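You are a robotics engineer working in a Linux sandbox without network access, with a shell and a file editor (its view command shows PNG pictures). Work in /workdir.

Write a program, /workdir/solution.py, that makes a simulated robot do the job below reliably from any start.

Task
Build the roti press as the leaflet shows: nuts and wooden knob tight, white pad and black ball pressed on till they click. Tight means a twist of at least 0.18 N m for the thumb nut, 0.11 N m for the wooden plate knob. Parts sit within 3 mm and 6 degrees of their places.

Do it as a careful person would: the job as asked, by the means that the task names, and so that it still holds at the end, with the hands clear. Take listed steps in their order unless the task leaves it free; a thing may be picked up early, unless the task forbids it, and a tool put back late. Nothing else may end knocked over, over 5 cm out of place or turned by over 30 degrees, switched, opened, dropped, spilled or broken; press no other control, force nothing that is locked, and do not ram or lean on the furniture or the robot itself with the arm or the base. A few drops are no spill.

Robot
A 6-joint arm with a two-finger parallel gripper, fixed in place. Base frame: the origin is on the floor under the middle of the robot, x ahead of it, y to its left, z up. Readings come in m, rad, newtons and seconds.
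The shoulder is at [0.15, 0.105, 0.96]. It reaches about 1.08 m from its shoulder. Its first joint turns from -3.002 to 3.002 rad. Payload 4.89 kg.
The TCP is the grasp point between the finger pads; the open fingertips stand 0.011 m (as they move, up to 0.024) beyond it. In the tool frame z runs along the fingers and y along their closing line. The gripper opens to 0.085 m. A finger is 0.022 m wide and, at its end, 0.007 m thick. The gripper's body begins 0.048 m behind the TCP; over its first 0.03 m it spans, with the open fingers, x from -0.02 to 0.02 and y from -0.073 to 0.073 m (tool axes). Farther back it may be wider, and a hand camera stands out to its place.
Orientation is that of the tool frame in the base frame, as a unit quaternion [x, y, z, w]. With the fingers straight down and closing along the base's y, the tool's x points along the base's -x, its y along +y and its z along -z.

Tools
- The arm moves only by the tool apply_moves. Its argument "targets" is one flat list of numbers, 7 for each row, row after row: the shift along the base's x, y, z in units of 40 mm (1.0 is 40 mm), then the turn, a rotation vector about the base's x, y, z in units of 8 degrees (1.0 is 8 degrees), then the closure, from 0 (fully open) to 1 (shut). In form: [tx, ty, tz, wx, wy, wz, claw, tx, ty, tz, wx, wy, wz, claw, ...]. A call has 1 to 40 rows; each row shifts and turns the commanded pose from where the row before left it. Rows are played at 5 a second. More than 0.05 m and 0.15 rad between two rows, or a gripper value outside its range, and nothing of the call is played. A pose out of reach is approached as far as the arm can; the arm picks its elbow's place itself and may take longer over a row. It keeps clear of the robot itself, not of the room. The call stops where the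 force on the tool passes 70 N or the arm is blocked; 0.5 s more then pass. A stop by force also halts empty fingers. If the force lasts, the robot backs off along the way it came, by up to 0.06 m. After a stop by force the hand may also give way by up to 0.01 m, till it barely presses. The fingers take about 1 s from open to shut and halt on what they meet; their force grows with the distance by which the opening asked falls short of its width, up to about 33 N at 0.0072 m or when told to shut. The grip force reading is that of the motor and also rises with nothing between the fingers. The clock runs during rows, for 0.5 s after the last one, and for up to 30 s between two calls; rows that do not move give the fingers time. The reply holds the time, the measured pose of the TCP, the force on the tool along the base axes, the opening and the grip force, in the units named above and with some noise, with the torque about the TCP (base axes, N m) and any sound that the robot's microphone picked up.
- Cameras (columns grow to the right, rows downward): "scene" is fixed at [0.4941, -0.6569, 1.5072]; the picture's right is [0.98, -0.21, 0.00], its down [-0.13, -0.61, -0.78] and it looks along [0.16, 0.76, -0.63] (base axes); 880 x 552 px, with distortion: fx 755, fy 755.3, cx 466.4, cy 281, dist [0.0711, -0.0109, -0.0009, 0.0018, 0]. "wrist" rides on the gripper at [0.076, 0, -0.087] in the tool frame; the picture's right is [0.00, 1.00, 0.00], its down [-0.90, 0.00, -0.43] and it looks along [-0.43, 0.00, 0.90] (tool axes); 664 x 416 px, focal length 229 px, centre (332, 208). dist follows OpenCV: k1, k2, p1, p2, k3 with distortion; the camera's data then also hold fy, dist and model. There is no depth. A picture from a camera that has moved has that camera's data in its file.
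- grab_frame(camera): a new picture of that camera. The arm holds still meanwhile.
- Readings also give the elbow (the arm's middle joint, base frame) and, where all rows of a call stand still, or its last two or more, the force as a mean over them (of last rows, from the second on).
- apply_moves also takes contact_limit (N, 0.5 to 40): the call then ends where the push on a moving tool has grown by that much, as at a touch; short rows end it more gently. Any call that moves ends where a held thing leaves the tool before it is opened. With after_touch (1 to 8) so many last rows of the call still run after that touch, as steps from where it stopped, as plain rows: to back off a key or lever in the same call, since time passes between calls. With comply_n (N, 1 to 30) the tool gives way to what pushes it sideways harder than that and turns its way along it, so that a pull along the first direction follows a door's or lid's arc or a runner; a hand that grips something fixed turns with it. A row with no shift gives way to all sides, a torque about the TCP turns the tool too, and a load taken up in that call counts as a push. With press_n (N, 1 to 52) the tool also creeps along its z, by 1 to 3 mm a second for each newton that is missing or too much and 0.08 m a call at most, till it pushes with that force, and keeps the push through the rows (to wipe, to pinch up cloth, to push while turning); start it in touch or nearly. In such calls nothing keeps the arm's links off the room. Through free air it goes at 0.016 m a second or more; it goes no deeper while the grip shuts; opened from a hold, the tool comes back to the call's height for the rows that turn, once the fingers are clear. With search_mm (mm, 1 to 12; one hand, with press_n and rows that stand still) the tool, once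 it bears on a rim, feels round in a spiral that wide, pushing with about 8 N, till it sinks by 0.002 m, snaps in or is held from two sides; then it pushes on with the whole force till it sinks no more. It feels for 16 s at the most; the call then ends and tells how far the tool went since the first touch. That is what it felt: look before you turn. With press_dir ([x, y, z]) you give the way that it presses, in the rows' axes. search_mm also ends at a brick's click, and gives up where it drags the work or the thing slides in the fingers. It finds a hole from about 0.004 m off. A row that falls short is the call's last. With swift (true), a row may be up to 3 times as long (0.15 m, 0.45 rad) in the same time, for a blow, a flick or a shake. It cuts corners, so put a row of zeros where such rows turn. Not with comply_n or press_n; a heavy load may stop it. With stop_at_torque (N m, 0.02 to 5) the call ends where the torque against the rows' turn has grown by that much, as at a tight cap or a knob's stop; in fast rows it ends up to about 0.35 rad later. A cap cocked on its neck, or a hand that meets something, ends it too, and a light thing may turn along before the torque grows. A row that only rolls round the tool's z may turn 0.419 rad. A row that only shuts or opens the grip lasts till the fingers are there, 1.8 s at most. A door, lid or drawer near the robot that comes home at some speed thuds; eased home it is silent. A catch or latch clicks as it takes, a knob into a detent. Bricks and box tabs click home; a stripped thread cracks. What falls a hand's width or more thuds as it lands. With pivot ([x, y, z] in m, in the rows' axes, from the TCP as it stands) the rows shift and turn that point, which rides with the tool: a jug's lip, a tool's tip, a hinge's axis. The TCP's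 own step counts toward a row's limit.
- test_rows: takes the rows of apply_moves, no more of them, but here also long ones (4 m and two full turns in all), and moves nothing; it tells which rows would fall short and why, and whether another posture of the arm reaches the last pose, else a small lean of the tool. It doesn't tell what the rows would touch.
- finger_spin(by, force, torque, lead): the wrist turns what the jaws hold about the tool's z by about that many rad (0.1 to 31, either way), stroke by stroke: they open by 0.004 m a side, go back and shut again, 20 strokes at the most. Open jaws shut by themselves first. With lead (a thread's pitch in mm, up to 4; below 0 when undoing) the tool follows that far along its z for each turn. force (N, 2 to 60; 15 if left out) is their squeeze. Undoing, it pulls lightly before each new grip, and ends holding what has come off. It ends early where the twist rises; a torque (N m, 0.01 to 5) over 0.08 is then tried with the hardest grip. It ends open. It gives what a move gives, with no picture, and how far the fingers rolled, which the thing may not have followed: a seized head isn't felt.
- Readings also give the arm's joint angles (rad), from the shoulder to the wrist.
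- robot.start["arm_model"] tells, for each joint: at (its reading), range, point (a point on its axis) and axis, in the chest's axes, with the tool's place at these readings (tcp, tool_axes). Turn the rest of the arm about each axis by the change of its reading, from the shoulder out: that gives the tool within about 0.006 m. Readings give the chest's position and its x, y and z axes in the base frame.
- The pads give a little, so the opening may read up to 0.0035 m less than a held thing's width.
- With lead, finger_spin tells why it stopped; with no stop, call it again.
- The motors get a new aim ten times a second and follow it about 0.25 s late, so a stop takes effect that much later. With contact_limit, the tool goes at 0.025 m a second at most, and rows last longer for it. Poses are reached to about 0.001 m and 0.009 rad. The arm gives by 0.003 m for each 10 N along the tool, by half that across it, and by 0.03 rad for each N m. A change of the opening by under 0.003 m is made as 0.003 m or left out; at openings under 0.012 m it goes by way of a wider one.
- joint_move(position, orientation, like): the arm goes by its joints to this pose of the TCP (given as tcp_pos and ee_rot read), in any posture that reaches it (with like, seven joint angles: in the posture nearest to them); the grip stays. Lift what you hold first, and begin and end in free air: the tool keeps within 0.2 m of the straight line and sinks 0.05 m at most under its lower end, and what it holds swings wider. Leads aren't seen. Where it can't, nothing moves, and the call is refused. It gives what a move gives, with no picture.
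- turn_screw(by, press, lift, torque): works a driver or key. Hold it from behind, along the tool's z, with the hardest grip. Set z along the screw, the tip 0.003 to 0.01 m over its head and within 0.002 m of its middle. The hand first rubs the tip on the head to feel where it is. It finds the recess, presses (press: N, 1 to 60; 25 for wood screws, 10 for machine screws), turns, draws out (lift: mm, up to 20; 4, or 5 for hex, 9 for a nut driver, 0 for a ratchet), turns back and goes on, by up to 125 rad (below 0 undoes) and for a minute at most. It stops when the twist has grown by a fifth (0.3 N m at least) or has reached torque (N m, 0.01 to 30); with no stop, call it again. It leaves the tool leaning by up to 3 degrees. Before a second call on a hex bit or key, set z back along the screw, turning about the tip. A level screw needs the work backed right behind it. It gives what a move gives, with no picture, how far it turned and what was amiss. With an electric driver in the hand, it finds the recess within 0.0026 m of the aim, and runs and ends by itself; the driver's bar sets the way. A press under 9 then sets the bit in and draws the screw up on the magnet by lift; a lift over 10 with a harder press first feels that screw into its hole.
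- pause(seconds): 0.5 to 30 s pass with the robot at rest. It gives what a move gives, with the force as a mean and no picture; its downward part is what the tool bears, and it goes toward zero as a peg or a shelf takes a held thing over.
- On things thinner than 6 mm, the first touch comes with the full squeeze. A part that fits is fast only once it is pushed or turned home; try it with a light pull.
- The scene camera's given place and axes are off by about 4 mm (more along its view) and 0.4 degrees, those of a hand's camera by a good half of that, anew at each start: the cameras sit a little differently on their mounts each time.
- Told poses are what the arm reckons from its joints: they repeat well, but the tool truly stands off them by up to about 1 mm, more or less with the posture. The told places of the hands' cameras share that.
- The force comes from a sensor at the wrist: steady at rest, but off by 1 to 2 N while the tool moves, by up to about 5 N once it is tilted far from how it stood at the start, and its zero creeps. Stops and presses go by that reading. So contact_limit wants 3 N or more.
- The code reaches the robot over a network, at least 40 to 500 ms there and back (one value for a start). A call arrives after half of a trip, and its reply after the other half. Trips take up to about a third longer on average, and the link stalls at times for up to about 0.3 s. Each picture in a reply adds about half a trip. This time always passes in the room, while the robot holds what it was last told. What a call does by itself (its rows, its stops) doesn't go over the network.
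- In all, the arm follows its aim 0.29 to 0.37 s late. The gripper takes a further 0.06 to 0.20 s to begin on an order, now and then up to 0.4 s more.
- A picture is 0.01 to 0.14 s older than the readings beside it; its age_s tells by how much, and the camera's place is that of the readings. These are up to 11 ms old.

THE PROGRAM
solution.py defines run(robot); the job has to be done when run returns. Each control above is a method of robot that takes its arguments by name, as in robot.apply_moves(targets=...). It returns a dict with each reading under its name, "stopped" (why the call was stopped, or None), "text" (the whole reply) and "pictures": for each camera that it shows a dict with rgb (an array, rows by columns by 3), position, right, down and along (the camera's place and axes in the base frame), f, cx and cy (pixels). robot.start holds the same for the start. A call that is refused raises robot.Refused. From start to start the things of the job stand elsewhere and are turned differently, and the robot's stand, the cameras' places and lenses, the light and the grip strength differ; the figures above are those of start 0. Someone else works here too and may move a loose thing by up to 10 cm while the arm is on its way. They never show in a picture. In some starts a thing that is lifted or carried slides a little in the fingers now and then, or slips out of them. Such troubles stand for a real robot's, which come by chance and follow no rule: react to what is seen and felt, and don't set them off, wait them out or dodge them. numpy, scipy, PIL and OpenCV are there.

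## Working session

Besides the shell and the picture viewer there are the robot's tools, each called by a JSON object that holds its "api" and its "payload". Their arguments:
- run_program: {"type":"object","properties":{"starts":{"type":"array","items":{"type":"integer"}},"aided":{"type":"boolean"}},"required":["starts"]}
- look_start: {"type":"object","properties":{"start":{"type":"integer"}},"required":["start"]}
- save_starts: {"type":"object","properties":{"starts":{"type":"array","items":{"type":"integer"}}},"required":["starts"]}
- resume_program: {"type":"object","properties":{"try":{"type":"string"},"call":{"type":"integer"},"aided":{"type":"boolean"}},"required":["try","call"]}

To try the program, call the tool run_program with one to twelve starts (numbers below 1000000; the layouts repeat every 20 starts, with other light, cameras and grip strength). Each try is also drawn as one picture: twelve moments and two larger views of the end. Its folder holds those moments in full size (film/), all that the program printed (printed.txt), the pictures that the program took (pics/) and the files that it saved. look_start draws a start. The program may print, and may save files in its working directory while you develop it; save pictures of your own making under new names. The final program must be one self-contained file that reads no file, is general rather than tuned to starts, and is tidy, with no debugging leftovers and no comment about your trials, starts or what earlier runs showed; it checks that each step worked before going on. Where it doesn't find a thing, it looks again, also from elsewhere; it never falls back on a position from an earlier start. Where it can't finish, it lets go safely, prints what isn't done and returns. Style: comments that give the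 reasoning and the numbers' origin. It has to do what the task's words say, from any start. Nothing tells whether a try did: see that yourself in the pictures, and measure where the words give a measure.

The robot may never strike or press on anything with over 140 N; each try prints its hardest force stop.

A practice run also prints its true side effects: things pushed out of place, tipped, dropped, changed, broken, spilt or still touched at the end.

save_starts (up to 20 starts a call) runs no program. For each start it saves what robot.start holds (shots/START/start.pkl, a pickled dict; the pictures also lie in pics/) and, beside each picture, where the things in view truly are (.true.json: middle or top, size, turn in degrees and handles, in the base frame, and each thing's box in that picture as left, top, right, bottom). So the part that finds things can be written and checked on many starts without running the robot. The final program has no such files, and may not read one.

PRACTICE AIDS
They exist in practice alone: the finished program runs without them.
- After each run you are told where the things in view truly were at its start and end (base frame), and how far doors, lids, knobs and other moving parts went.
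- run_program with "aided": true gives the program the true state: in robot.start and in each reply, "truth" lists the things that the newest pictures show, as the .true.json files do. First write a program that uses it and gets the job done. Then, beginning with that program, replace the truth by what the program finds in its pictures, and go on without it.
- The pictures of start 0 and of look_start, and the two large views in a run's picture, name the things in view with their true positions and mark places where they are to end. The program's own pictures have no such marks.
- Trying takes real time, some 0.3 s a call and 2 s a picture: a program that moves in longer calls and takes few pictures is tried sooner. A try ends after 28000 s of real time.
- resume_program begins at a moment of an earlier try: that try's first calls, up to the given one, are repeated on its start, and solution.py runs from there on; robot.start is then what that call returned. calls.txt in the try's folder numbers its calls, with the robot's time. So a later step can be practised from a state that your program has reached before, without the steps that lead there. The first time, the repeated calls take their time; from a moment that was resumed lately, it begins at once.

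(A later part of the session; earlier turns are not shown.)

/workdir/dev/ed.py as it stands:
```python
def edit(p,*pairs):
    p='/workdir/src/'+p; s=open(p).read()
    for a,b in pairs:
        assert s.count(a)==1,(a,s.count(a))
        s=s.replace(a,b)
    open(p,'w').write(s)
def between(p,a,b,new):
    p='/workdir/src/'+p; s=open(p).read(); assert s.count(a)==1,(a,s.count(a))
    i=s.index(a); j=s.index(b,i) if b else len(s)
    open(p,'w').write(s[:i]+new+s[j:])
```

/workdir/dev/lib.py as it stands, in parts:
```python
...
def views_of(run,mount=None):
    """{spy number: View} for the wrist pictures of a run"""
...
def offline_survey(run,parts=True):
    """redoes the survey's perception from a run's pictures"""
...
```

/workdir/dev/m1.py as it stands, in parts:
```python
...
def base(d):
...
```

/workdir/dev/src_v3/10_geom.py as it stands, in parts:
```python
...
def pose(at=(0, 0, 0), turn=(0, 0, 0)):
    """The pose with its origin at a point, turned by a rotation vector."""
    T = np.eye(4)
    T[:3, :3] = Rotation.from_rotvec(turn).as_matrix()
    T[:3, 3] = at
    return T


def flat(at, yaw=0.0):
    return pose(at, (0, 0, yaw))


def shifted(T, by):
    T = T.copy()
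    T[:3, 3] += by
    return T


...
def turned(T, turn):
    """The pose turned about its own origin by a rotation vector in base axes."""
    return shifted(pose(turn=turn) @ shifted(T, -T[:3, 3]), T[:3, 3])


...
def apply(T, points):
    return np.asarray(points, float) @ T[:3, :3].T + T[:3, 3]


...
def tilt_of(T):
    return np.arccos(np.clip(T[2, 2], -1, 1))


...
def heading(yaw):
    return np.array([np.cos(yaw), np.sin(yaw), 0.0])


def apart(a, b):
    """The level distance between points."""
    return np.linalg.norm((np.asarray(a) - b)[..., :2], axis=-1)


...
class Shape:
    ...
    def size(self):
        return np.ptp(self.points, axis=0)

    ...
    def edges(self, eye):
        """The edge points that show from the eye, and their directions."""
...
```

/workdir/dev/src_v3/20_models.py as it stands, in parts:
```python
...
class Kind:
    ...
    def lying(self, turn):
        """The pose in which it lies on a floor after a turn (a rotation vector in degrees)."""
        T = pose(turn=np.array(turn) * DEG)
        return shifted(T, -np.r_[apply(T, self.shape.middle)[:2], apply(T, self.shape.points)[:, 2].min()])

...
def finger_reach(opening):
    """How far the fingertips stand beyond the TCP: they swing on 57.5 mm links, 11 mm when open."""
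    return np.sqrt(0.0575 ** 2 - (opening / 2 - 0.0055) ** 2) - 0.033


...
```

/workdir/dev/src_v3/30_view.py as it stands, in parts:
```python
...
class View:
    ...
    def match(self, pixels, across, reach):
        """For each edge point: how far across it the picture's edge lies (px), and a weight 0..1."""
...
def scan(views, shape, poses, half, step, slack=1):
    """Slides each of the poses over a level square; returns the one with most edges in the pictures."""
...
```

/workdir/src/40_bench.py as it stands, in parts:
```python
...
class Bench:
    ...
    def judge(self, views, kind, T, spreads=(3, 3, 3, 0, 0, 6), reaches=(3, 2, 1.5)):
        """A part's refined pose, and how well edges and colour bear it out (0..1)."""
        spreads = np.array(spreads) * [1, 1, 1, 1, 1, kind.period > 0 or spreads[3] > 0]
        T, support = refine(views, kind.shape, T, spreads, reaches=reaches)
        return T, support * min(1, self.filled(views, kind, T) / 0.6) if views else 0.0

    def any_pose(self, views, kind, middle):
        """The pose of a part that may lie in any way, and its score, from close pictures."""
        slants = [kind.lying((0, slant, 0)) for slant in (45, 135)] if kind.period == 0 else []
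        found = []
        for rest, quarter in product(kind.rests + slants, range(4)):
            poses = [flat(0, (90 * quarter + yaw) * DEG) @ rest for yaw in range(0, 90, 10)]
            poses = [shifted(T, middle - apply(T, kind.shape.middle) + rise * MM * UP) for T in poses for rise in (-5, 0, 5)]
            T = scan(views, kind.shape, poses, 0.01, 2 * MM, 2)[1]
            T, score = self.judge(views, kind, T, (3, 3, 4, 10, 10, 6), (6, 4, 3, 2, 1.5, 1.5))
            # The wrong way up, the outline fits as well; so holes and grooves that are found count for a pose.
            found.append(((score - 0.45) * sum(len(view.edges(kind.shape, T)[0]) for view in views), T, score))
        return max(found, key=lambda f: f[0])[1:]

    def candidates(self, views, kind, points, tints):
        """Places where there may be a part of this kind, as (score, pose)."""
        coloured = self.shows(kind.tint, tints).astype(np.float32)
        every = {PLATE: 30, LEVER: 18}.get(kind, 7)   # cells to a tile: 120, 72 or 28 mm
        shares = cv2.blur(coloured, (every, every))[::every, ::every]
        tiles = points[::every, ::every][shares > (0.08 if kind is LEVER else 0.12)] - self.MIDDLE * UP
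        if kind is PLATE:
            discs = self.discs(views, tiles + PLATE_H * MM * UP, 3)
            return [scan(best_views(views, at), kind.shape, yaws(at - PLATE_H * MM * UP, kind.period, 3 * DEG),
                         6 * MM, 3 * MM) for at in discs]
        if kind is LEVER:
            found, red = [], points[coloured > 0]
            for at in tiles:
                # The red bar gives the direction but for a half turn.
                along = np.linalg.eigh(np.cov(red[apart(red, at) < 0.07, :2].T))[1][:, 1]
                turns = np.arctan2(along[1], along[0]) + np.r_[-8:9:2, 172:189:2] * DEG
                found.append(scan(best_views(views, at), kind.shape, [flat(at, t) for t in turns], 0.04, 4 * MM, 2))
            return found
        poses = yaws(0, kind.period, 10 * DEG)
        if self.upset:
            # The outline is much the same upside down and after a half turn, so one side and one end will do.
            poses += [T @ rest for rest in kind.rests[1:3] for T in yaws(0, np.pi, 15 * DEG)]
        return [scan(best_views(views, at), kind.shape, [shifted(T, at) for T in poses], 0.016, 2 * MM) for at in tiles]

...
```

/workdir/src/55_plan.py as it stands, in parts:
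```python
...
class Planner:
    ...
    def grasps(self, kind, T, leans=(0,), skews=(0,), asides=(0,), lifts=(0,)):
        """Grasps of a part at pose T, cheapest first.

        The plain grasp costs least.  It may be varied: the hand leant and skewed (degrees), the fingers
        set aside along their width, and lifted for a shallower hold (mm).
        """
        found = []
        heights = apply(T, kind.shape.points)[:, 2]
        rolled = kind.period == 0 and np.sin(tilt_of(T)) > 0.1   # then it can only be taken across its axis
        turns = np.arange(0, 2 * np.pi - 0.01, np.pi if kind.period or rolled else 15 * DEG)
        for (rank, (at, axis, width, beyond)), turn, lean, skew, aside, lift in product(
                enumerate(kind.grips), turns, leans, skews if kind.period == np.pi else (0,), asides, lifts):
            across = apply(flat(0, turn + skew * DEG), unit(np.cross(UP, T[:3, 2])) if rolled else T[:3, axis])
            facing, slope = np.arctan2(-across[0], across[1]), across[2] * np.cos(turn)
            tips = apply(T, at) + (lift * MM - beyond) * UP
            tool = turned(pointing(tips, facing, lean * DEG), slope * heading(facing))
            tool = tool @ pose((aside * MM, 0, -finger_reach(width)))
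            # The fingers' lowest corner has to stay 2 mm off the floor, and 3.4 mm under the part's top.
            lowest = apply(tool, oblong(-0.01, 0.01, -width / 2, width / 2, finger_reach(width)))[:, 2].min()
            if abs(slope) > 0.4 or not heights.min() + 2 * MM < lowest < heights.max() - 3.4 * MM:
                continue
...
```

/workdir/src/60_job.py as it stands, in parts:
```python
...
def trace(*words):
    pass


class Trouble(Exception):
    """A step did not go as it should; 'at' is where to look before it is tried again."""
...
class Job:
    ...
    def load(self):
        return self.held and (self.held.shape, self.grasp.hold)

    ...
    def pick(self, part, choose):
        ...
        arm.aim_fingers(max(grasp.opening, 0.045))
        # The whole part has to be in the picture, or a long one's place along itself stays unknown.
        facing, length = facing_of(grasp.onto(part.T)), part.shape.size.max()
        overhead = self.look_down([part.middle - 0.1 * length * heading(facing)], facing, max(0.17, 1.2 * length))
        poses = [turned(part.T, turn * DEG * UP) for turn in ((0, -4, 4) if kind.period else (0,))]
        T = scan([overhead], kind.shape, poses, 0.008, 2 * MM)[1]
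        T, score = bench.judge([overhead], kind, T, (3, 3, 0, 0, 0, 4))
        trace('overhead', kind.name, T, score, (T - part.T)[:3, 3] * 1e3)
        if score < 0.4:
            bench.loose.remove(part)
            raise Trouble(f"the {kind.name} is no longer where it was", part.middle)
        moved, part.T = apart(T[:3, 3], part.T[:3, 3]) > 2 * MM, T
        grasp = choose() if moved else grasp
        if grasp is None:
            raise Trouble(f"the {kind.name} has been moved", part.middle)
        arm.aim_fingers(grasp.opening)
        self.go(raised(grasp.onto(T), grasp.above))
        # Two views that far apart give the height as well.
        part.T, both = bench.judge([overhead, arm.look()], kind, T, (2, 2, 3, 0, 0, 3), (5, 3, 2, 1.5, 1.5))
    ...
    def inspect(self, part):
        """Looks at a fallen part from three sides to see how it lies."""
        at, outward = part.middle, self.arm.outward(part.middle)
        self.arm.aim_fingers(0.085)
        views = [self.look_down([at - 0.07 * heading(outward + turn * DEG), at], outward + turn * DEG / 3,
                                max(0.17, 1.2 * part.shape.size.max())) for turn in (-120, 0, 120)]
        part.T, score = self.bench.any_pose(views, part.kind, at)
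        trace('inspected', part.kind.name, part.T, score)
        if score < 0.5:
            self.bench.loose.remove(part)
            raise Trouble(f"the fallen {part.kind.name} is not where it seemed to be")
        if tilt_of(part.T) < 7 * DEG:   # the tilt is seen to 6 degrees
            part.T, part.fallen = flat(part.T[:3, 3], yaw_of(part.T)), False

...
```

{"api": "run_program", "payload": {"starts": [3,4,7,12], "aided": true}}

```text
start 3: the program ran to its end; ended at 980 s after 391 calls; force stops 0; side effects: none; picture: runs/023_start3/film.png
truly, at the start (base frame, m): roti press base middle [0.643, 0.332, 0.792], turned -38.0 degrees; upper press plate middle [0.311, 0.561, 0.757], turned -145.0 degrees; press lever middle [0.41, 0.508, 0.757], turned 35.0 degrees; low bearing block middle [0.822, 0.175, 0.754], turned -48.0 degrees; bearing cap middle [0.588, 0.191, 0.746], turned 108.0 degrees; low bearing block middle [0.87, 0.112, 0.754], turned 166.0 degrees; bearing cap middle [0.789, 0.033, 0.75], turned -44.0 degrees; tall bearing block middle [0.866, 0.219, 0.768], turned -44.0 degrees; bearing cap middle [0.742, 0.124, 0.75], turned -46.0 degrees; tall bearing block middle [0.966, 0.237, 0.764], turned 165.0 degrees; bearing cap middle [0.833, 0.076, 0.75], turned -48.0 degrees; thumb nut middle [0.844, -0.023, 0.751], turned 135.0 degrees; thumb nut middle [0.888, 0.021, 0.751], turned 135.0 degrees; thumb nut middle [0.974, 0.08, 0.751], turned -118.0 degrees; thumb nut middle [0.995, 0.124, 0.751], turned 143.0 degrees; pressure pad middle [0.69, 0.044, 0.754], turned 135.0 degrees
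truly, at the end (base frame, m): roti press base middle [0.643, 0.332, 0.792], turned -38.0 degrees; upper press plate middle [0.311, 0.561, 0.757], turned -145.0 degrees; press lever middle [0.41, 0.508, 0.757], turned 35.0 degrees; low bearing block middle [0.818, 0.157, 0.754], turned 24.0 degrees; bearing cap middle [0.569, 0.132, 0.746], turned 163.0 degrees; low bearing block middle [0.87, 0.111, 0.754], turned 166.0 degrees; tall bearing block middle [0.843, -0.016, 0.768], turned 85.0 degrees; bearing cap middle [0.742, 0.124, 0.75], turned -46.0 degrees; tall bearing block middle [0.966, 0.237, 0.764], turned 165.0 degrees; bearing cap middle [0.833, 0.076, 0.75], turned -48.0 degrees; thumb nut middle [0.793, -0.043, 0.751], turned -48.0 degrees; thumb nut middle [0.888, 0.021, 0.751], turned 135.0 degrees; thumb nut middle [0.974, 0.08, 0.751], turned -118.0 degrees; thumb nut middle [0.995, 0.124, 0.751], turned 144.0 degrees; pressure pad middle [0.748, 0.193, 0.75], turned 126.0 degrees; wooden plate knob middle [0.718, 0.001, 0.759], turned 135.0 degrees
wooden knob trouble the wooden knob has been moved
thumb nut 43 0(0) HELD
black ball 77 0(?) HELD
thumb nut 123 179(180) 179(180) 90(90) 0(0) HELD
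tall block 211 90(90) 0(0) HELD
low block 263 0(0) HELD
cap 297 0(0) HELD
white pad 331 180(180) <the white pad cannot be grasped> 180(180) <the white pad cannot be grasped> 179(180) <the white pad cannot be grasped> 180(180) <the white pad cannot be grasped> 179(180) <the white pad cannot be grasped>

start 4: the program ran to its end; ended at 1790 s after 769 calls; force stops 0; side effects: rp cap0 on the floor; picture: runs/023_start4/film.png
truly, at the start (base frame, m): roti press base middle [0.482, 0.326, 0.792], turned -44.0 degrees; upper press plate middle [0.17, 0.511, 0.757], turned -131.0 degrees; press lever middle [0.278, 0.484, 0.757], turned 49.0 degrees; low bearing block middle [0.675, 0.18, 0.754], turned -52.0 degrees; bearing cap middle [0.505, 0.138, 0.746], turned 132.0 degrees; low bearing block middle [0.726, 0.121, 0.754], turned -50.0 degrees; bearing cap middle [0.633, 0.039, 0.75], turned -48.0 degrees; tall bearing block middle [0.872, 0.256, 0.764], turned 35.0 degrees; bearing cap middle [0.615, 0.145, 0.75], turned -60.0 degrees; tall bearing block middle [0.743, 0.177, 0.768], turned -81.0 degrees; bearing cap middle [0.679, 0.08, 0.75], turned -52.0 degrees; thumb nut middle [0.684, -0.019, 0.751], turned 131.0 degrees; thumb nut middle [0.731, 0.021, 0.751], turned 131.0 degrees; thumb nut middle [0.777, 0.062, 0.751], turned 131.0 degrees; thumb nut middle [0.832, 0.083, 0.751], turned -151.0 degrees; pressure pad middle [0.535, 0.057, 0.754], turned 131.0 degrees
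truly, at the end (base frame, m): roti press base middle [0.48, 0.325, 0.792], turned -45.0 degrees; upper press plate middle [0.17, 0.511, 0.757], turned -131.0 degrees; press lever middle [0.278, 0.484, 0.757], turned 49.0 degrees; low bearing block middle [0.353, 0.199, 0.75], turned 54.0 degrees; low bearing block middle [0.726, 0.121, 0.754], turned -50.0 degrees; bearing cap middle [0.633, 0.039, 0.75], turned -48.0 degrees; tall bearing block middle [0.872, 0.256, 0.764], turned 35.0 degrees; bearing cap middle [0.615, 0.145, 0.75], turned -60.0 degrees; tall bearing block middle [0.535, 0.264, 0.791], turned 47.0 degrees; bearing cap middle [0.68, 0.08, 0.75], turned -52.0 degrees; thumb nut middle [0.608, 0.203, 0.754], turned -162.0 degrees; thumb nut middle [0.407, 0.175, 0.747], turned -16.0 degrees; thumb nut middle [0.778, 0.062, 0.751], turned 131.0 degrees; thumb nut middle [0.832, 0.083, 0.751], turned -151.0 degrees; lever ball middle [0.293, 0.37, 0.759], turned -41.0 degrees; leaflet middle [0.698, 0.507, 0.873], turned -46.0 degrees
wooden knob 39 72(?) 0(?) HELD
thumb nut 91 141(136) <the fallen thumb nut is not where it seemed to be> 40(136) <the fallen thumb nut is not where it seemed to be> 142(136) <the fallen thumb nut is not where it seemed to be> 140(136) <the fallen thumb nut is not where it seemed to be> 141(136) <the fallen thumb nut is not where it seemed to be>
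  missing ['thumb nut']
thumb nut 217 179(180) 82(90) 0(0) HELD
white pad 287 179(180) 180(180) 180(180) 90(90) 0(0) HELD
cap 393 <no cap that can be taken is in sight> <no cap that can be taken is in sight> <no cap that can be taken is in sight> 8(0) <the fallen cap is not where it seemed to be> 0(0) <the cap cannot be grasped>
low block 521 90(90) 90(90) 0(0) HELD
black ball 591 37(?) <the black ball cannot be grasped> 38(?) <the black ball cannot be grasped> 38(?) <the black ball cannot be grasped> 37(?) <the black ball cannot be grasped> 38(?) <the black ball cannot be grasped>
tall block 661 103(66) <the tall block cannot be grasped> 82(66) <the fallen tall block is not where it seemed to be> 103(66) <the tall block cannot be grasped> 103(66) <the fallen tall block is not where it seemed to be> 82(66) <the fallen tall block is not where it seemed to be>
  missing ['tall block']

start 7: the program ran to its end; ended at 1513 s after 584 calls; force stops 0; side effects: rp ball on the floor; picture: runs/023_start7/film.png
truly, at the start (base frame, m): roti press base middle [0.518, 0.128, 0.792], turned -148.0 degrees; upper press plate middle [0.247, 0.296, 0.757], turned -133.0 degrees; press lever middle [0.354, 0.265, 0.757], turned 47.0 degrees; low bearing block middle [0.751, -0.037, 0.754], turned -48.0 degrees; bearing cap middle [0.663, -0.124, 0.75], turned -42.0 degrees; low bearing block middle [0.806, -0.092, 0.754], turned -46.0 degrees; bearing cap middle [0.718, -0.18, 0.75], turned -44.0 degrees; tall bearing block middle [0.742, 0.077, 0.764], turned 59.0 degrees; bearing cap middle [0.683, -0.061, 0.75], turned -146.0 degrees; tall bearing block middle [0.894, 0.065, 0.764], turned 118.0 degrees; bearing cap middle [0.762, -0.136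, 0.75], turned -48.0 degrees; thumb nut middle [0.774, -0.235, 0.751], turned 135.0 degrees; thumb nut middle [0.817, -0.191, 0.751], turned 135.0 degrees; thumb nut middle [0.941, -0.029, 0.747], turned 31.0 degrees; thumb nut middle [0.92, -0.138, 0.751], turned -107.0 degrees; pressure pad middle [0.619, -0.168, 0.754], turned 135.0 degrees
truly, at the end (base frame, m): roti press base middle [0.518, 0.128, 0.792], turned -148.0 degrees; upper press plate middle [0.247, 0.296, 0.757], turned -133.0 degrees; press lever middle [0.354, 0.265, 0.757], turned 47.0 degrees; low bearing block middle [0.892, -0.07, 0.754], turned -51.0 degrees; bearing cap middle [0.718, -0.18, 0.75], turned -44.0 degrees; tall bearing block middle [0.643, 0.053, 0.764], turned -6.0 degrees; bearing cap middle [0.685, -0.063, 0.75], turned -144.0 degrees; tall bearing block middle [0.894, 0.065, 0.764], turned 118.0 degrees; bearing cap middle [0.762, -0.136, 0.75], turned -48.0 degrees; thumb nut middle [0.818, -0.073, 0.751], turned 112.0 degrees; thumb nut middle [0.817, -0.191, 0.751], turned 135.0 degrees; thumb nut middle [0.941, -0.029, 0.747], turned 31.0 degrees; thumb nut middle [0.92, -0.138, 0.751], turned -107.0 degrees; pressure pad middle [0.767, -0.022, 0.754], turned 109.0 degrees; wooden plate knob middle [0.568, -0.072, 0.755], turned 97.0 degrees; lever ball middle [0.586, -0.387, 0.015], turned 55.0 degrees
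low block 39 90(90) 0(0) HELD
black ball 91 <no black ball that can be taken is in sight> <no black ball that can be taken is in sight> <no black ball that can be taken is in sight> <no black ball that can be taken is in sight> <no black ball that can be taken is in sight>
  missing ['black ball']
cap 207 21(24) 0(0) HELD
thumb nut 279 0(0) HELD
tall block 313 16(20) 0(0) HELD
white pad 365 180(180) 180(180) 91(90) 0(0) HELD
wooden knob 453 179(?) 90(?) 0(?) HELD
thumb nut 523 91(90) 82(90) 0(0) HELD

start 12: the program ran to its end; ended at 1395 s after 642 calls; force stops 0; side effects: none; picture: runs/023_start12/film.png
truly, at the start (base frame, m): roti press base middle [0.514, 0.193, 0.792], turned 35.0 degrees; upper press plate middle [0.223, 0.382, 0.757], turned -131.0 degrees; press lever middle [0.332, 0.355, 0.757], turned 49.0 degrees; low bearing block middle [1.039, 0.092, 0.75], turned -17.0 degrees; bearing cap middle [0.658, -0.047, 0.75], turned -41.0 degrees; low bearing block middle [0.8, -0.012, 0.754], turned -45.0 degrees; bearing cap middle [0.714, -0.101, 0.75], turned -43.0 degrees; tall bearing block middle [0.954, 0.064, 0.764], turned 96.0 degrees; bearing cap middle [0.701, -0.002, 0.75], turned -45.0 degrees; tall bearing block middle [0.785, 0.114, 0.768], turned -67.0 degrees; bearing cap middle [0.757, -0.057, 0.75], turned -47.0 degrees; thumb nut middle [0.77, -0.155, 0.751], turned 136.0 degrees; thumb nut middle [0.813, -0.111, 0.751], turned 136.0 degrees; thumb nut middle [0.856, -0.066, 0.751], turned 136.0 degrees; thumb nut middle [0.745, 0.051, 0.751], turned 44.0 degrees; pressure pad middle [0.615, -0.091, 0.754], turned 136.0 degrees
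truly, at the end (base frame, m): roti press base middle [0.514, 0.193, 0.792], turned 35.0 degrees; upper press plate middle [0.223, 0.382, 0.757], turned -131.0 degrees; press lever middle [0.332, 0.355, 0.757], turned 49.0 degrees; low bearing block middle [1.039, 0.092, 0.75], turned -17.0 degrees; bearing cap middle [0.638, 0.067, 0.746], turned -161.0 degrees; low bearing block middle [0.54, 0.042, 0.75], turned -19.0 degrees; bearing cap middle [0.714, -0.101, 0.75], turned -43.0 degrees; tall bearing block middle [0.954, 0.064, 0.764], turned 96.0 degrees; bearing cap middle [0.701, -0.002, 0.75], turned -45.0 degrees; tall bearing block middle [0.539, -0.007, 0.764], turned 163.0 degrees; bearing cap middle [0.757, -0.057, 0.75], turned -47.0 degrees; thumb nut middle [0.77, -0.155, 0.751], turned 136.0 degrees; thumb nut middle [0.813, -0.111, 0.751], turned 136.0 degrees; thumb nut middle [0.856, -0.066, 0.751], turned 136.0 degrees; thumb nut middle [0.74, 0.042, 0.751], turned 2.0 degrees; pressure pad middle [0.615, -0.083, 0.754], turned 145.0 degrees
cap 39 0(0) HELD
white pad 73 88(90) 86(90) 0(0) HELD
thumb nut 143 178(180) 85(90) 0(0) HELD
low block 213 107(54) <the low block is no longer where it was> 72(54) 90(90) 0(0) HELD
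thumb nut 317 133(131) 85(90) 179(180) 89(90) 0(0) HELD
black ball 423 79(?) 0(?) HELD
wooden knob 481 180(?) 90(?) 0(?) HELD
tall block 552 88(107) <the tall block cannot be grasped> 81(107) 180(180) 90(90) 0(0) HELD
```

```bash
cd /workdir; grep -v '^#' runs/023_start3/trace.txt | head -12 | cut -c1-200; echo; grep -h "inspected" runs/023_start*/trace.txt | awk '{print $NF}' | sort | tr '\n' ' '; echo; grep -v '^#' runs/023_start4/trace.txt | grep -n "inspected\|TROUBLE\|=== \|stock" | cut -c1-150 | head -90
```

```text
    leaflet 0.83
    base [644.6 331.4 740.0 | -38.5 t0.0] 0.92 mount [-1.38  0.13 -2.8 ]
    stock upper plate:0.68 missing []
    trays [832.8 75.8 740.0 | 45.0 t0.0] [368.2 547.4 740.0 | 35.4 t0.0] 0.75 0.63
    overhead wooden knob [746.3 -12.0 743.3 | 0.0 t0.0] 0.87 [ 0.88 -0.05  0.  ]
    both [746.3 -12.0 743.8 | 0.0 t0.0] 0.30 over floor -0.21 cost 0.02
    overhead thumb nut [844.7 -23.5 743.3 | 0.0 t0.0] 0.88 [ 0.44 -0.12  0.  ]
    both [844.7 -23.4 744.7 | 0.0 t0.0] 0.90 over floor 0.75 cost 0.00
    gripped [-0.44 -0.18  0.  ] 0.86 hold [ 0.14 -0.08 26.43]
    load 1.10
    === drop thumb nut
    stock upper plate:0.68 missing []

0.43 0.44 0.46 0.47 0.48 0.48 0.49 0.49 0.49 0.51 0.53 0.54 0.57 0.59 0.62 0.62 0.62 0.63 0.65 0.67 0.68 0.68 0.68 0.69 0.69 0.69 0.71 0.71 0.72 0.73 0.73 0.73 0.73 0.73 0.73 0.74 0.74 0.75 0.75 0.75 0.75 0.76 0.76 0.76 0.77 0.79 0.79 0.79 0.80 0.80 0.80 0.80 0.81 0.81 0.82 0.82 0.83 0.83 0.83 0.84 0.85 0.85 0.86 0.87 0.87 0.87 0.87 0.88 0.89 0.89 0.89 0.89 0.89 0.89 0.90 0.90 0.90 0.90 0.91 0.92 0.92 0.93 0.93 0.94 0.94 0.96 0.96 0.97 0.97 
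3:    stock wooden knob:0.80 black ball:0.79 cap:0.78 upper plate:0.71 missing []
9:    === drop wooden knob
10:    stock black ball:0.79 cap:0.78 upper plate:0.71 missing []
11:    inspected wooden knob [633.1 -4.5 753.3 | -111.9 t71.7] 0.76
18:    inspected wooden knob [580.6 99.0 743.7 | -109.1 t0.4] 0.83
29:    === drop thumb nut
31:    stock black ball:0.79 cap:0.78 upper plate:0.71 thumb nut:0.73 missing []
32:    inspected thumb nut [603.8 205.0 760.5 | 114.9 t141.2] 0.49
33:    TROUBLE the fallen thumb nut is not where it seemed to be
35:    stock black ball:0.79 cap:0.78 upper plate:0.71 thumb nut:0.64 missing []
36:    inspected thumb nut [612.7 195.3 745.4 | 143.7 t40.0] 0.44
37:    TROUBLE the fallen thumb nut is not where it seemed to be
39:    stock black ball:0.79 cap:0.78 upper plate:0.71 thumb nut:0.61 missing []
40:    inspected thumb nut [603.8 205.2 760.5 | 155.5 t141.7] 0.49
41:    TROUBLE the fallen thumb nut is not where it seemed to be
43:    stock black ball:0.79 cap:0.78 upper plate:0.71 thumb nut:0.66 missing []
44:    inspected thumb nut [603.7 205.2 760.7 | 132.5 t140.2] 0.48
45:    TROUBLE the fallen thumb nut is not where it seemed to be
47:    stock black ball:0.79 cap:0.78 upper plate:0.71 thumb nut:0.68 missing []
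48:    inspected thumb nut [603.7 205.2 760.6 | 158.4 t141.2] 0.46
49:    TROUBLE the fallen thumb nut is not where it seemed to be
54:    === drop thumb nut
56:    stock black ball:0.79 cap:0.78 upper plate:0.71 thumb nut:0.71 missing []
57:    inspected thumb nut [476.5 230.1 787.5 | -150.1 t179.0] 0.74
64:    inspected thumb nut [425.3 178.4 752.0 | -46.6 t81.6] 0.74
71:    inspected thumb nut [406.0 175.4 739.8 | 79.5 t1.8] 0.87
82:    === drop white pad
84:    stock black ball:0.79 cap:0.78 upper plate:0.71 thumb nut:0.71 missing []
85:    inspected white pad [503.8 167.0 762.0 | 149.8 t178.7] 0.79
92:    inspected white pad [503.8 167.2 761.8 | -60.6 t179.7] 0.89
99:    inspected white pad [481.5 149.4 761.6 | 179.1 t179.7] 0.97
106:    inspected white pad [448.0 131.9 753.0 | 56.3 t89.9] 0.80
113:    inspected white pad [455.4 124.2 740.5 | 22.1 t0.3] 0.93
124:    === drop cap
126:    stock black ball:0.79 cap:0.78 upper plate:0.71 thumb nut:0.71 missing ['cap']
128:    stock black ball:0.79 cap:0.78 upper plate:0.71 thumb nut:0.71 missing ['cap']
129:    TROUBLE no cap that can be taken is in sight
131:    stock black ball:0.79 cap:0.78 upper plate:0.71 thumb nut:0.71 missing ['cap']
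132:    TROUBLE no cap that can be taken is in sight
134:    stock black ball:0.79 cap:0.78 upper plate:0.71 thumb nut:0.71 missing ['cap']
135:    TROUBLE no cap that can be taken is in sight
137:    stock black ball:0.79 cap:0.78 upper plate:0.71 thumb nut:0.71 cap:0.67 missing []
138:    inspected cap [609.1 150.5 748.2 | -59.9 t7.7] 0.43
139:    TROUBLE the fallen cap is not where it seemed to be
141:    stock black ball:0.79 cap:0.78 upper plate:0.71 thumb nut:0.71 cap:0.61 missing []
142:    inspected cap [614.4 144.0 744.3 | -60.1 t0.9] 0.80
143:    TROUBLE the cap cannot be grasped
148:    === drop low block
149:    stock black ball:0.79 cap:0.78 upper plate:0.71 thumb nut:0.71 cap:0.61 low block:0.79 missing []
150:    inspected low block [674.6 219.6 754.5 | 39.0 t90.5] 0.75
157:    inspected low block [557.9 59.3 754.0 | -20.3 t89.9] 0.77
164:    inspected low block [354.2 200.1 740.3 | -127.4 t0.6] 0.87
175:    === drop black ball
177:    stock cap:0.78 upper plate:0.71 thumb nut:0.71 cap:0.61 low block:0.79 black ball:0.68 missing []
178:    inspected black ball [295.7 359.2 745.9 | 122.6 t37.5] 0.71
179:    TROUBLE the black ball cannot be grasped
181:    stock cap:0.78 upper plate:0.71 thumb nut:0.71 cap:0.61 low block:0.79 black ball:0.68 missing []
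182:    inspected black ball [295.6 359.0 745.6 | 110.3 t37.6] 0.75
183:    TROUBLE the black ball cannot be grasped
185:    stock cap:0.78 upper plate:0.71 thumb nut:0.71 cap:0.61 low block:0.79 black ball:0.68 missing []
186:    inspected black ball [295.6 359.1 745.8 | 110.9 t37.5] 0.73
187:    TROUBLE the black ball cannot be grasped
189:    stock cap:0.78 upper plate:0.71 thumb nut:0.71 cap:0.61 low block:0.79 black ball:0.68 missing []
190:    inspected black ball [295.4 359.0 745.8 | 114.6 t37.5] 0.69
191:    TROUBLE the black ball cannot be grasped
193:    stock cap:0.78 upper plate:0.71 thumb nut:0.71 cap:0.61 low block:0.79 black ball:0.68 missing []
194:    inspected black ball [295.7 359.1 745.6 | 123.5 t37.8] 0.76
195:    TROUBLE the black ball cannot be grasped
200:    === drop tall block
202:    stock cap:0.78 upper plate:0.71 thumb nut:0.71 cap:0.61 low block:0.79 black ball:0.68 missing ['tall block']
204:    stock cap:0.78 upper plate:0.71 thumb nut:0.71 cap:0.61 low block:0.79 black ball:0.68 missing []
205:    inspected tall block [517.7 278.8 792.5 | 47.5 t103.0] 0.53
206:    TROUBLE the tall block cannot be grasped
208:    stock cap:0.78 upper plate:0.71 thumb nut:0.71 cap:0.61 low block:0.79 black ball:0.68 missing []
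209:    inspected tall block [552.1 246.9 784.8 | -132.5 t82.4] 0.47
210:    TROUBLE the fallen tall block is not where it seemed to be
212:    stock cap:0.78 upper plate:0.71 thumb nut:0.71 cap:0.61 low block:0.79 black ball:0.68 missing []
213:    inspected tall block [517.6 278.9 792.3 | 47.4 t102.9] 0.51
214:    TROUBLE the tall block cannot be grasped
216:    stock cap:0.78 upper plate:0.71 thumb nut:0.71 cap:0.61 low block:0.79 black ball:0.68 missing []
217:    inspected tall block [517.6 278.8 792.4 | 47.4 t103.2] 0.49
218:    TROUBLE the fallen tall block is not where it seemed to be
220:    stock cap:0.78 upper plate:0.71 thumb nut:0.71 cap:0.61 low block:0.79 black ball:0.68 missing []
221:    inspected tall block [552.3 246.8 784.1 | -132.5 t81.6] 0.48
222:    TROUBLE the fallen tall block is not where it seemed to be
```

```bash
cd /workdir && cat dev/pics.py dev/crop.py; grep -n "grab_frame" runs/023_start3/trace.txt | sed -n 14,18p; grep -B6 "inspected thumb nut \[603.8 205.0\|inspected black ball \[295.7 359.2\|inspected tall block \[517.7" runs/023_start4/trace.txt | grep grab_frame | cut -c1-20; grep -B6 "inspected white pad" runs/023_start3/trace.txt | grep grab_frame | head -3 | cut -c1-20
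```

```text
exec(open('/workdir/dev/lib.py').read())
# usage: cols scale run:n,n,n ...
ims=[]
for a in sys.argv[3:]:
    run,ns=a.split(':'); V=views_of('runs/'+run)
    for n in ns.split(','):
        n=sorted(V)[int(n[1:])] if n[0]=='i' else int(n)
        ims.append((255*(V[n].rgb/255)**0.75).astype(np.uint8))
mont(ims,int(sys.argv[1]),'/workdir/v/m.png',float(sys.argv[2]))
exec(open('/workdir/dev/lib.py').read())
# usage: cols scale x0,y0,x1,y1 run:n,n,n ...
x0,y0,x1,y1=map(int,sys.argv[3].split(','))
ims=[]
for a in sys.argv[4:]:
    run,ns=a.split(':'); V=views_of('runs/'+run)
    for n in ns.split(','):
        n=sorted(V)[int(n[1:])] if n[0]=='i' else int(n)
        im=(255*(V[n].rgb[y0:y1,x0:x1]/255)**0.7).astype(np.uint8)
        ims.append(cv2.resize(im,None,fx=float(sys.argv[2]),fy=float(sys.argv[2]),interpolation=cv2.INTER_CUBIC))
mont(ims,int(sys.argv[1]),'/workdir/v/m.png',1)
31:#29 grab_frame {'camera': 'wrist'}
35:#31 grab_frame {'camera': 'wrist'}
38:#33 grab_frame {'camera': 'wrist'}
41:#35 grab_frame {'camera': 'wrist'}
44:#37 grab_frame {'camera': 'wrist'}
#99 grab_frame {'cam
#101 grab_frame {'ca
#103 grab_frame {'ca
#599 grab_frame {'ca
#601 grab_frame {'ca
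#603 grab_frame {'ca
#689 grab_frame {'ca
#691 grab_frame {'ca
#693 grab_frame {'ca
#339 grab_frame {'ca
#341 grab_frame {'ca
#343 grab_frame {'ca
```

```bash
cd /workdir && python3 dev/crop.py 4 1.6 200,20,460,260 023_start3:29,31,339,341 023_start4:99,101,599,601,689,691,693,103
```

```text
(no output)
```

View /workdir/v/m.png

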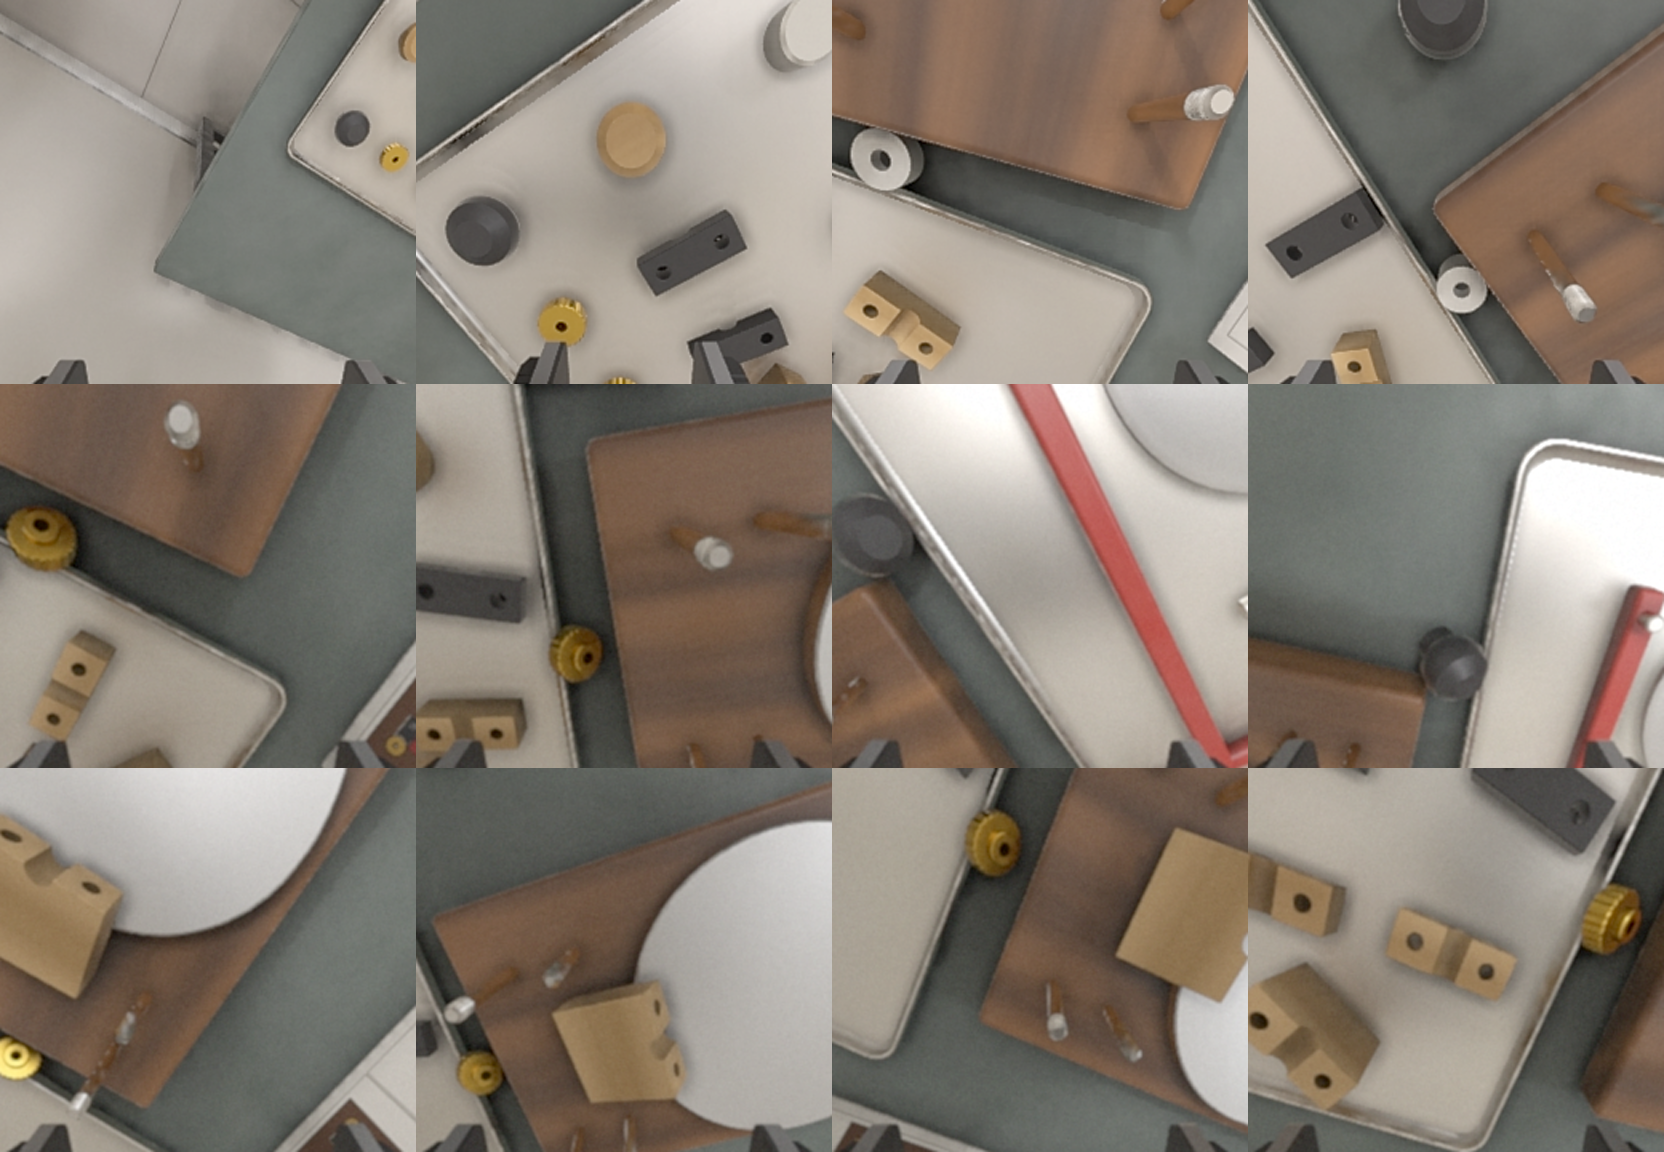

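```bash
cd /workdir && sed -n 33,42p runs/023_start3/trace.txt | cut -c1-220; python3 dev/pics.py 2 1 023_start3:31,33
```

```text
    trays [832.8 75.8 740.0 | 45.0 t0.0] [368.2 547.4 740.0 | 35.4 t0.0] 0.75 0.63
#30 apply_ {'d': '13:[  52.27  202.19 -227.64]/[-0.02 15.56 30.06]/c0.47'} t83 [814.9   7.3 842.3] F [ 0.06 -0.19 -0.28] M [ 0.02 -0.02  0.  ] w45.2/0
#31 grab_frame {'camera': 'wrist'}
    overhead wooden knob [746.3 -12.0 743.3 | 0.0 t0.0] 0.87 [ 0.88 -0.05  0.  ]
#32 apply_ {'d': '5:[-69.37 -18.99 -32.14]/[ 0.2   0.26 -0.06]/c0.53'} t85 [745.4 -11.3 810.3] F [ 0.03 -0.08 -0.24] M [0.01 0.08 0.  ] w40.3/0
#33 grab_frame {'camera': 'wrist'}
    both [746.3 -12.0 743.8 | 0.0 t0.0] 0.30 over floor -0.21 cost 0.02
#34 apply_ {'d': '15:[171.19 -11.89  23.58]/[  0.    -0.35 -15.17]/c0.47'} t90 [916.5 -23.8 833.8] F [ 0.45  0.02 -0.32] M [0.02 0.06 0.02] w45.2/0
#35 grab_frame {'camera': 'wrist'}
    overhead thumb nut [844.7 -23.5 743.3 | 0.0 t0.0] 0.88 [ 0.44 -0.12  0.  ]
```

View /workdir/v/m.png

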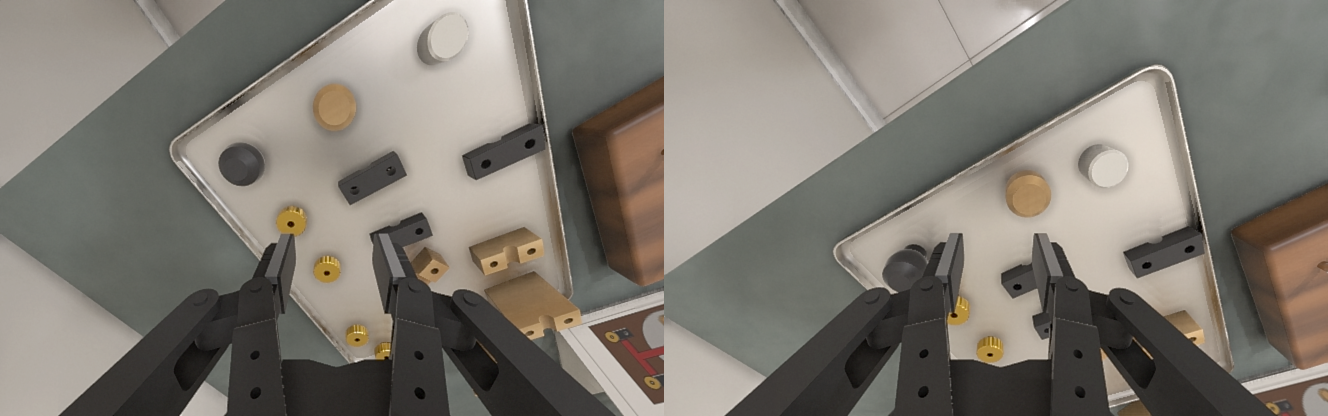

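```bash
cd /workdir && cat > /tmp/e4.py <<'EOF'
exec(open('/workdir/dev/ed.py').read())
between('40_bench.py',"    def any_pose(self","    def candidates(self",'''    def any_pose(self, views, kind, middle):
        """The pose of a part that may lie in any way, and its score, from close pictures."""
        def fit(poses, middle):
            poses = [shifted(T, middle - apply(T, kind.shape.middle) + rise * MM * UP) for T in poses for rise in (-5, 0, 5)]
            T = scan(views, kind.shape, poses, 0.01, 2 * MM, 2)[1]
            T, score = self.judge(views, kind, T, (3, 3, 4, 10, 10, 6), (6, 4, 3, 2, 1.5, 1.5))
            # The wrong way up, the outline fits as well; so holes and grooves that are found count for a pose.
            return (score - 0.4) * sum(len(view.edges(kind.shape, T)[0]) for view in views), T, score

        slants = [kind.lying((0, slant, 0)) for slant in (45, 135)] if kind.period == 0 else []
        found = [fit([flat(0, (quarter + yaw) * DEG) @ rest for yaw in range(0, 90, 10)], middle)
                 for rest in kind.rests + slants for quarter in (0, 90, 180, 270)]
        # It may also lean on something.
        found += [fit([turned(T, lean * DEG * heading(way * DEG)) for lean in (15, 30) for way in ways], apply(T, kind.shape.middle))
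                  for _, T, _ in sorted(found, key=lambda f: -f[0])[:4] for ways in np.arange(0, 360, 30).reshape(2, 6)]
        return max(found, key=lambda f: f[0])[1:]

''')
edit('55_plan.py',
("""        found = []
        for grasp in self.grasps(kind, T, range(-55, 46, 5), (0,), (0, 4, -4, 7, -7, 10, -10), (0, 2, 4, 6)):
            # How far the pads overlap the gripped face, which reaches at least 3 mm up and down the part.
            x, _, z = apply(grasp.hold, kind.grips[0][0] + np.outer((-3, 0, 3), MM * UP)).T
            covered = np.minimum(0.01 - np.abs(x), finger_reach(grasp.width) - z).max()
""","""        found = []
        widest = kind.shape.points[kind.shape.points[:, 1] > kind.shape.size[1] / 2 - 0.1 * MM, 2]
        face = np.outer(np.linspace(widest.min() + 1.5 * MM, widest.max() - 1.5 * MM, 7), UP)
        for grasp in self.grasps(kind, T, range(-55, 46, 5), (0,), (0, 4, -4, 7, -7, 10, -10), (0, 2, 4, 6, 11, 16)):
            x, _, z = apply(grasp.hold, face).T
            covered = np.minimum(0.01 - np.abs(x), finger_reach(grasp.width) - z).max()   # by the pads
"""))
edit('60_job.py',("""        if score < 0.5:
            self.bench.loose.remove(part)
            raise Trouble(f"the fallen""","""        if score < 0.4:
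            self.bench.loose.remove(part)
            raise Trouble(f"the fallen"""))
EOF
python3 /tmp/e4.py
cat > dev/t_insp.py <<'EOF'
exec(open('/workdir/dev/lib.py').read())
import re
K={k.name:k for k in KINDS}
NAMES={'low block':'low bearing block','tall block':'tall bearing block','cap':'bearing cap','thumb nut':'thumb nut','wooden knob':'wooden plate knob','white pad':'pressure pad','black ball':'lever ball'}
for run in sys.argv[1:]:
    b,views,M=offline_survey(run); V=views_of(run,M); meta=json.load(open(run+'/meta.json')); ns=[]; out=[]; last=None
    for l in open(run+'/trace.txt'):
        if 'grab_frame' in l: ns.append(int(l.split()[0][1:]))
        m=re.match(r'\s+inspected (.*) \[(.*) \| (.*) t(.*)\] (.*)',l)
        if m:
            k=K[m[1]]; vs=[V[n] for n in ns[-3:]]; p=np.array(m[2].split(),float)*MM
            ts=[t for n in ns[-3:] for t in meta[str(n)]['truth'] if t['name']==NAMES[k.name] and np.linalg.norm(np.array(t['centre'])-p)<0.04]
            if not ts: continue
            t=min(ts,key=lambda t:np.linalg.norm(np.array(t['centre'])-p)); c=np.array(t['centre'])
            if last is not None and np.linalg.norm(c-last)<0.002: continue
            last=c; t0=time.time()
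            T,s=b.any_pose(vs,k,c+[0.003,-0.002,0.002]); err=abs(np.degrees(tilt_of(T))-t['tilt'])
            print('BAD' if err>7 else '   ',run[-7:],ns[-1],k.name,'true',t['tilt'],'was',m[4],m[5],'now %.0f %.2f'%(np.degrees(tilt_of(T)),s),'%.1fs'%(time.time()-t0),flush=True)
            if 7<t['tilt'] and not 83<t['tilt']<97:
                out.append(dict(name=run,kind=k.name,T=T,score=s,tilt=t['tilt'],loose=[(q.kind.name,q.T) for q in b.loose if apart(q.middle,c)>0.03],white=b.white,level=b.level,area=b.area,base=b.base.T,leaf=[q.T for q in b.leaflets],trays=[q.T for q in b.trays]))
    pickle.dump(out,open('/tmp/f_%s.pkl'%run[-1],'wb'))
EOF
(python3 dev/t_insp.py runs/023_start3 runs/023_start4 > /tmp/r0.txt 2>&1 & python3 dev/t_insp.py runs/023_start7 runs/023_start12 > /tmp/r1.txt 2>&1; wait); cat /tmp/r0.txt /tmp/r1.txt
```

```text
    _start3 55 thumb nut true 0 was 1.8 0.89 now 2 0.90 3.3s
    _start3 135 thumb nut true 180 was 178.9 0.73 now 179 0.75 2.3s
    _start3 153 thumb nut true 180 was 179.4 0.80 now 179 0.82 2.2s
    _start3 171 thumb nut true 90 was 90.1 0.75 now 90 0.75 2.3s
    _start3 189 thumb nut true 0 was 4.4 0.94 now 1 0.94 1.9s
    _start3 223 tall block true 90 was 89.8 0.92 now 90 0.92 1.8s
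    _start3 241 tall block true 0 was 0.2 0.89 now 0 0.89 2.0s
    _start3 275 low block true 0 was 0.1 0.90 now 0 0.90 1.8s
    _start3 309 cap true 0 was 0.9 0.79 now 1 0.79 1.9s
    _start3 343 white pad true 180 was 179.8 0.82 now 180 0.82 2.2s
    _start4 103 thumb nut true 136 was 141.2 0.49 now 141 0.50 1.9s
    _start4 229 thumb nut true 180 was 179.0 0.74 now 179 0.76 1.8s
BAD _start4 247 thumb nut true 90 was 81.6 0.74 now 82 0.76 1.9s
    _start4 265 thumb nut true 0 was 1.8 0.87 now 2 0.87 1.9s
    _start4 299 white pad true 180 was 178.7 0.79 now 179 0.82 1.7s
    _start4 335 white pad true 180 was 179.7 0.97 now 180 0.96 1.8s
    _start4 353 white pad true 90 was 89.9 0.80 now 90 0.80 1.6s
    _start4 371 white pad true 0 was 0.3 0.93 now 1 0.94 1.6s
    _start4 485 cap true 0 was 7.7 0.43 now 1 0.78 1.6s
    _start4 533 low block true 90 was 90.5 0.75 now 90 0.76 1.7s
    _start4 551 low block true 90 was 89.9 0.77 now 90 0.76 1.7s
    _start4 569 low block true 0 was 0.6 0.87 now 1 0.87 1.7s
    _start4 693 tall block true 66 was 103.0 0.53 now 66 0.90 1.8s
    _start7 51 low block true 90 was 89.9 0.93 now 90 0.93 1.8s
    _start7 69 low block true 0 was 0.5 0.92 now 1 0.93 3.4s
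    _start7 239 cap true 24 was 21.0 0.72 now 24 0.82 3.5s
    _start7 257 cap true 0 was 1.0 0.84 now 2 0.83 1.8s
    _start7 291 thumb nut true 0 was 0.6 0.90 now 1 0.90 1.9s
    _start7 325 tall block true 20 was 15.7 0.63 now 20 0.90 3.0s
    _start7 343 tall block true 0 was 0.1 0.89 now 0 0.89 2.0s
    _start7 377 white pad true 180 was 179.9 0.97 now 180 0.97 1.7s
    _start7 395 white pad true 180 was 179.9 0.96 now 180 0.96 2.5s
    _start7 413 white pad true 90 was 90.9 0.86 now 91 0.81 2.9s
    _start7 431 white pad true 0 was 0.2 0.83 now 0 0.85 1.9s
    _start7 535 thumb nut true 90 was 91.4 0.68 now 91 0.69 2.0s
BAD _start7 553 thumb nut true 90 was 81.9 0.80 now 82 0.83 2.1s
    _start7 572 thumb nut true 0 was 1.7 0.90 now 2 0.93 1.9s
    start12 51 cap true 0 was 0.4 0.83 now 1 0.83 1.6s
    start12 85 white pad true 90 was 87.7 0.75 now 88 0.74 1.6s
    start12 103 white pad true 90 was 85.7 0.76 now 86 0.76 1.6s
    start12 121 white pad true 0 was 0.2 0.73 now 0 0.72 1.6s
    start12 155 thumb nut true 180 was 177.7 0.69 now 178 0.69 2.1s
    start12 173 thumb nut true 90 was 85.1 0.68 now 86 0.67 2.0s
    start12 191 thumb nut true 0 was 2.2 0.94 now 1 0.94 1.9s
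    start12 225 low block true 54 was 107.3 0.57 now 53 0.89 1.8s
    start12 277 low block true 90 was 90.1 0.81 now 90 0.82 1.7s
    start12 295 low block true 0 was 0.4 0.89 now 0 0.89 1.7s
    start12 329 thumb nut true 131 was 133.0 0.71 now 130 0.72 1.9s
    start12 347 thumb nut true 90 was 85.3 0.67 now 85 0.66 2.0s
    start12 365 thumb nut true 180 was 178.9 0.73 now 179 0.75 1.8s
    start12 383 thumb nut true 90 was 89.0 0.73 now 89 0.73 1.8s
    start12 401 thumb nut true 0 was 0.5 0.90 now 1 0.91 1.7s
    start12 564 tall block true 107 was 88.4 0.62 now 107 0.87 1.7s
    start12 594 tall block true 180 was 179.8 0.96 now 180 0.96 1.6s
    start12 612 tall block true 90 was 90.3 0.82 now 90 0.82 1.7s
    start12 630 tall block true 0 was 0.2 0.91 now 0 0.91 1.7s
```

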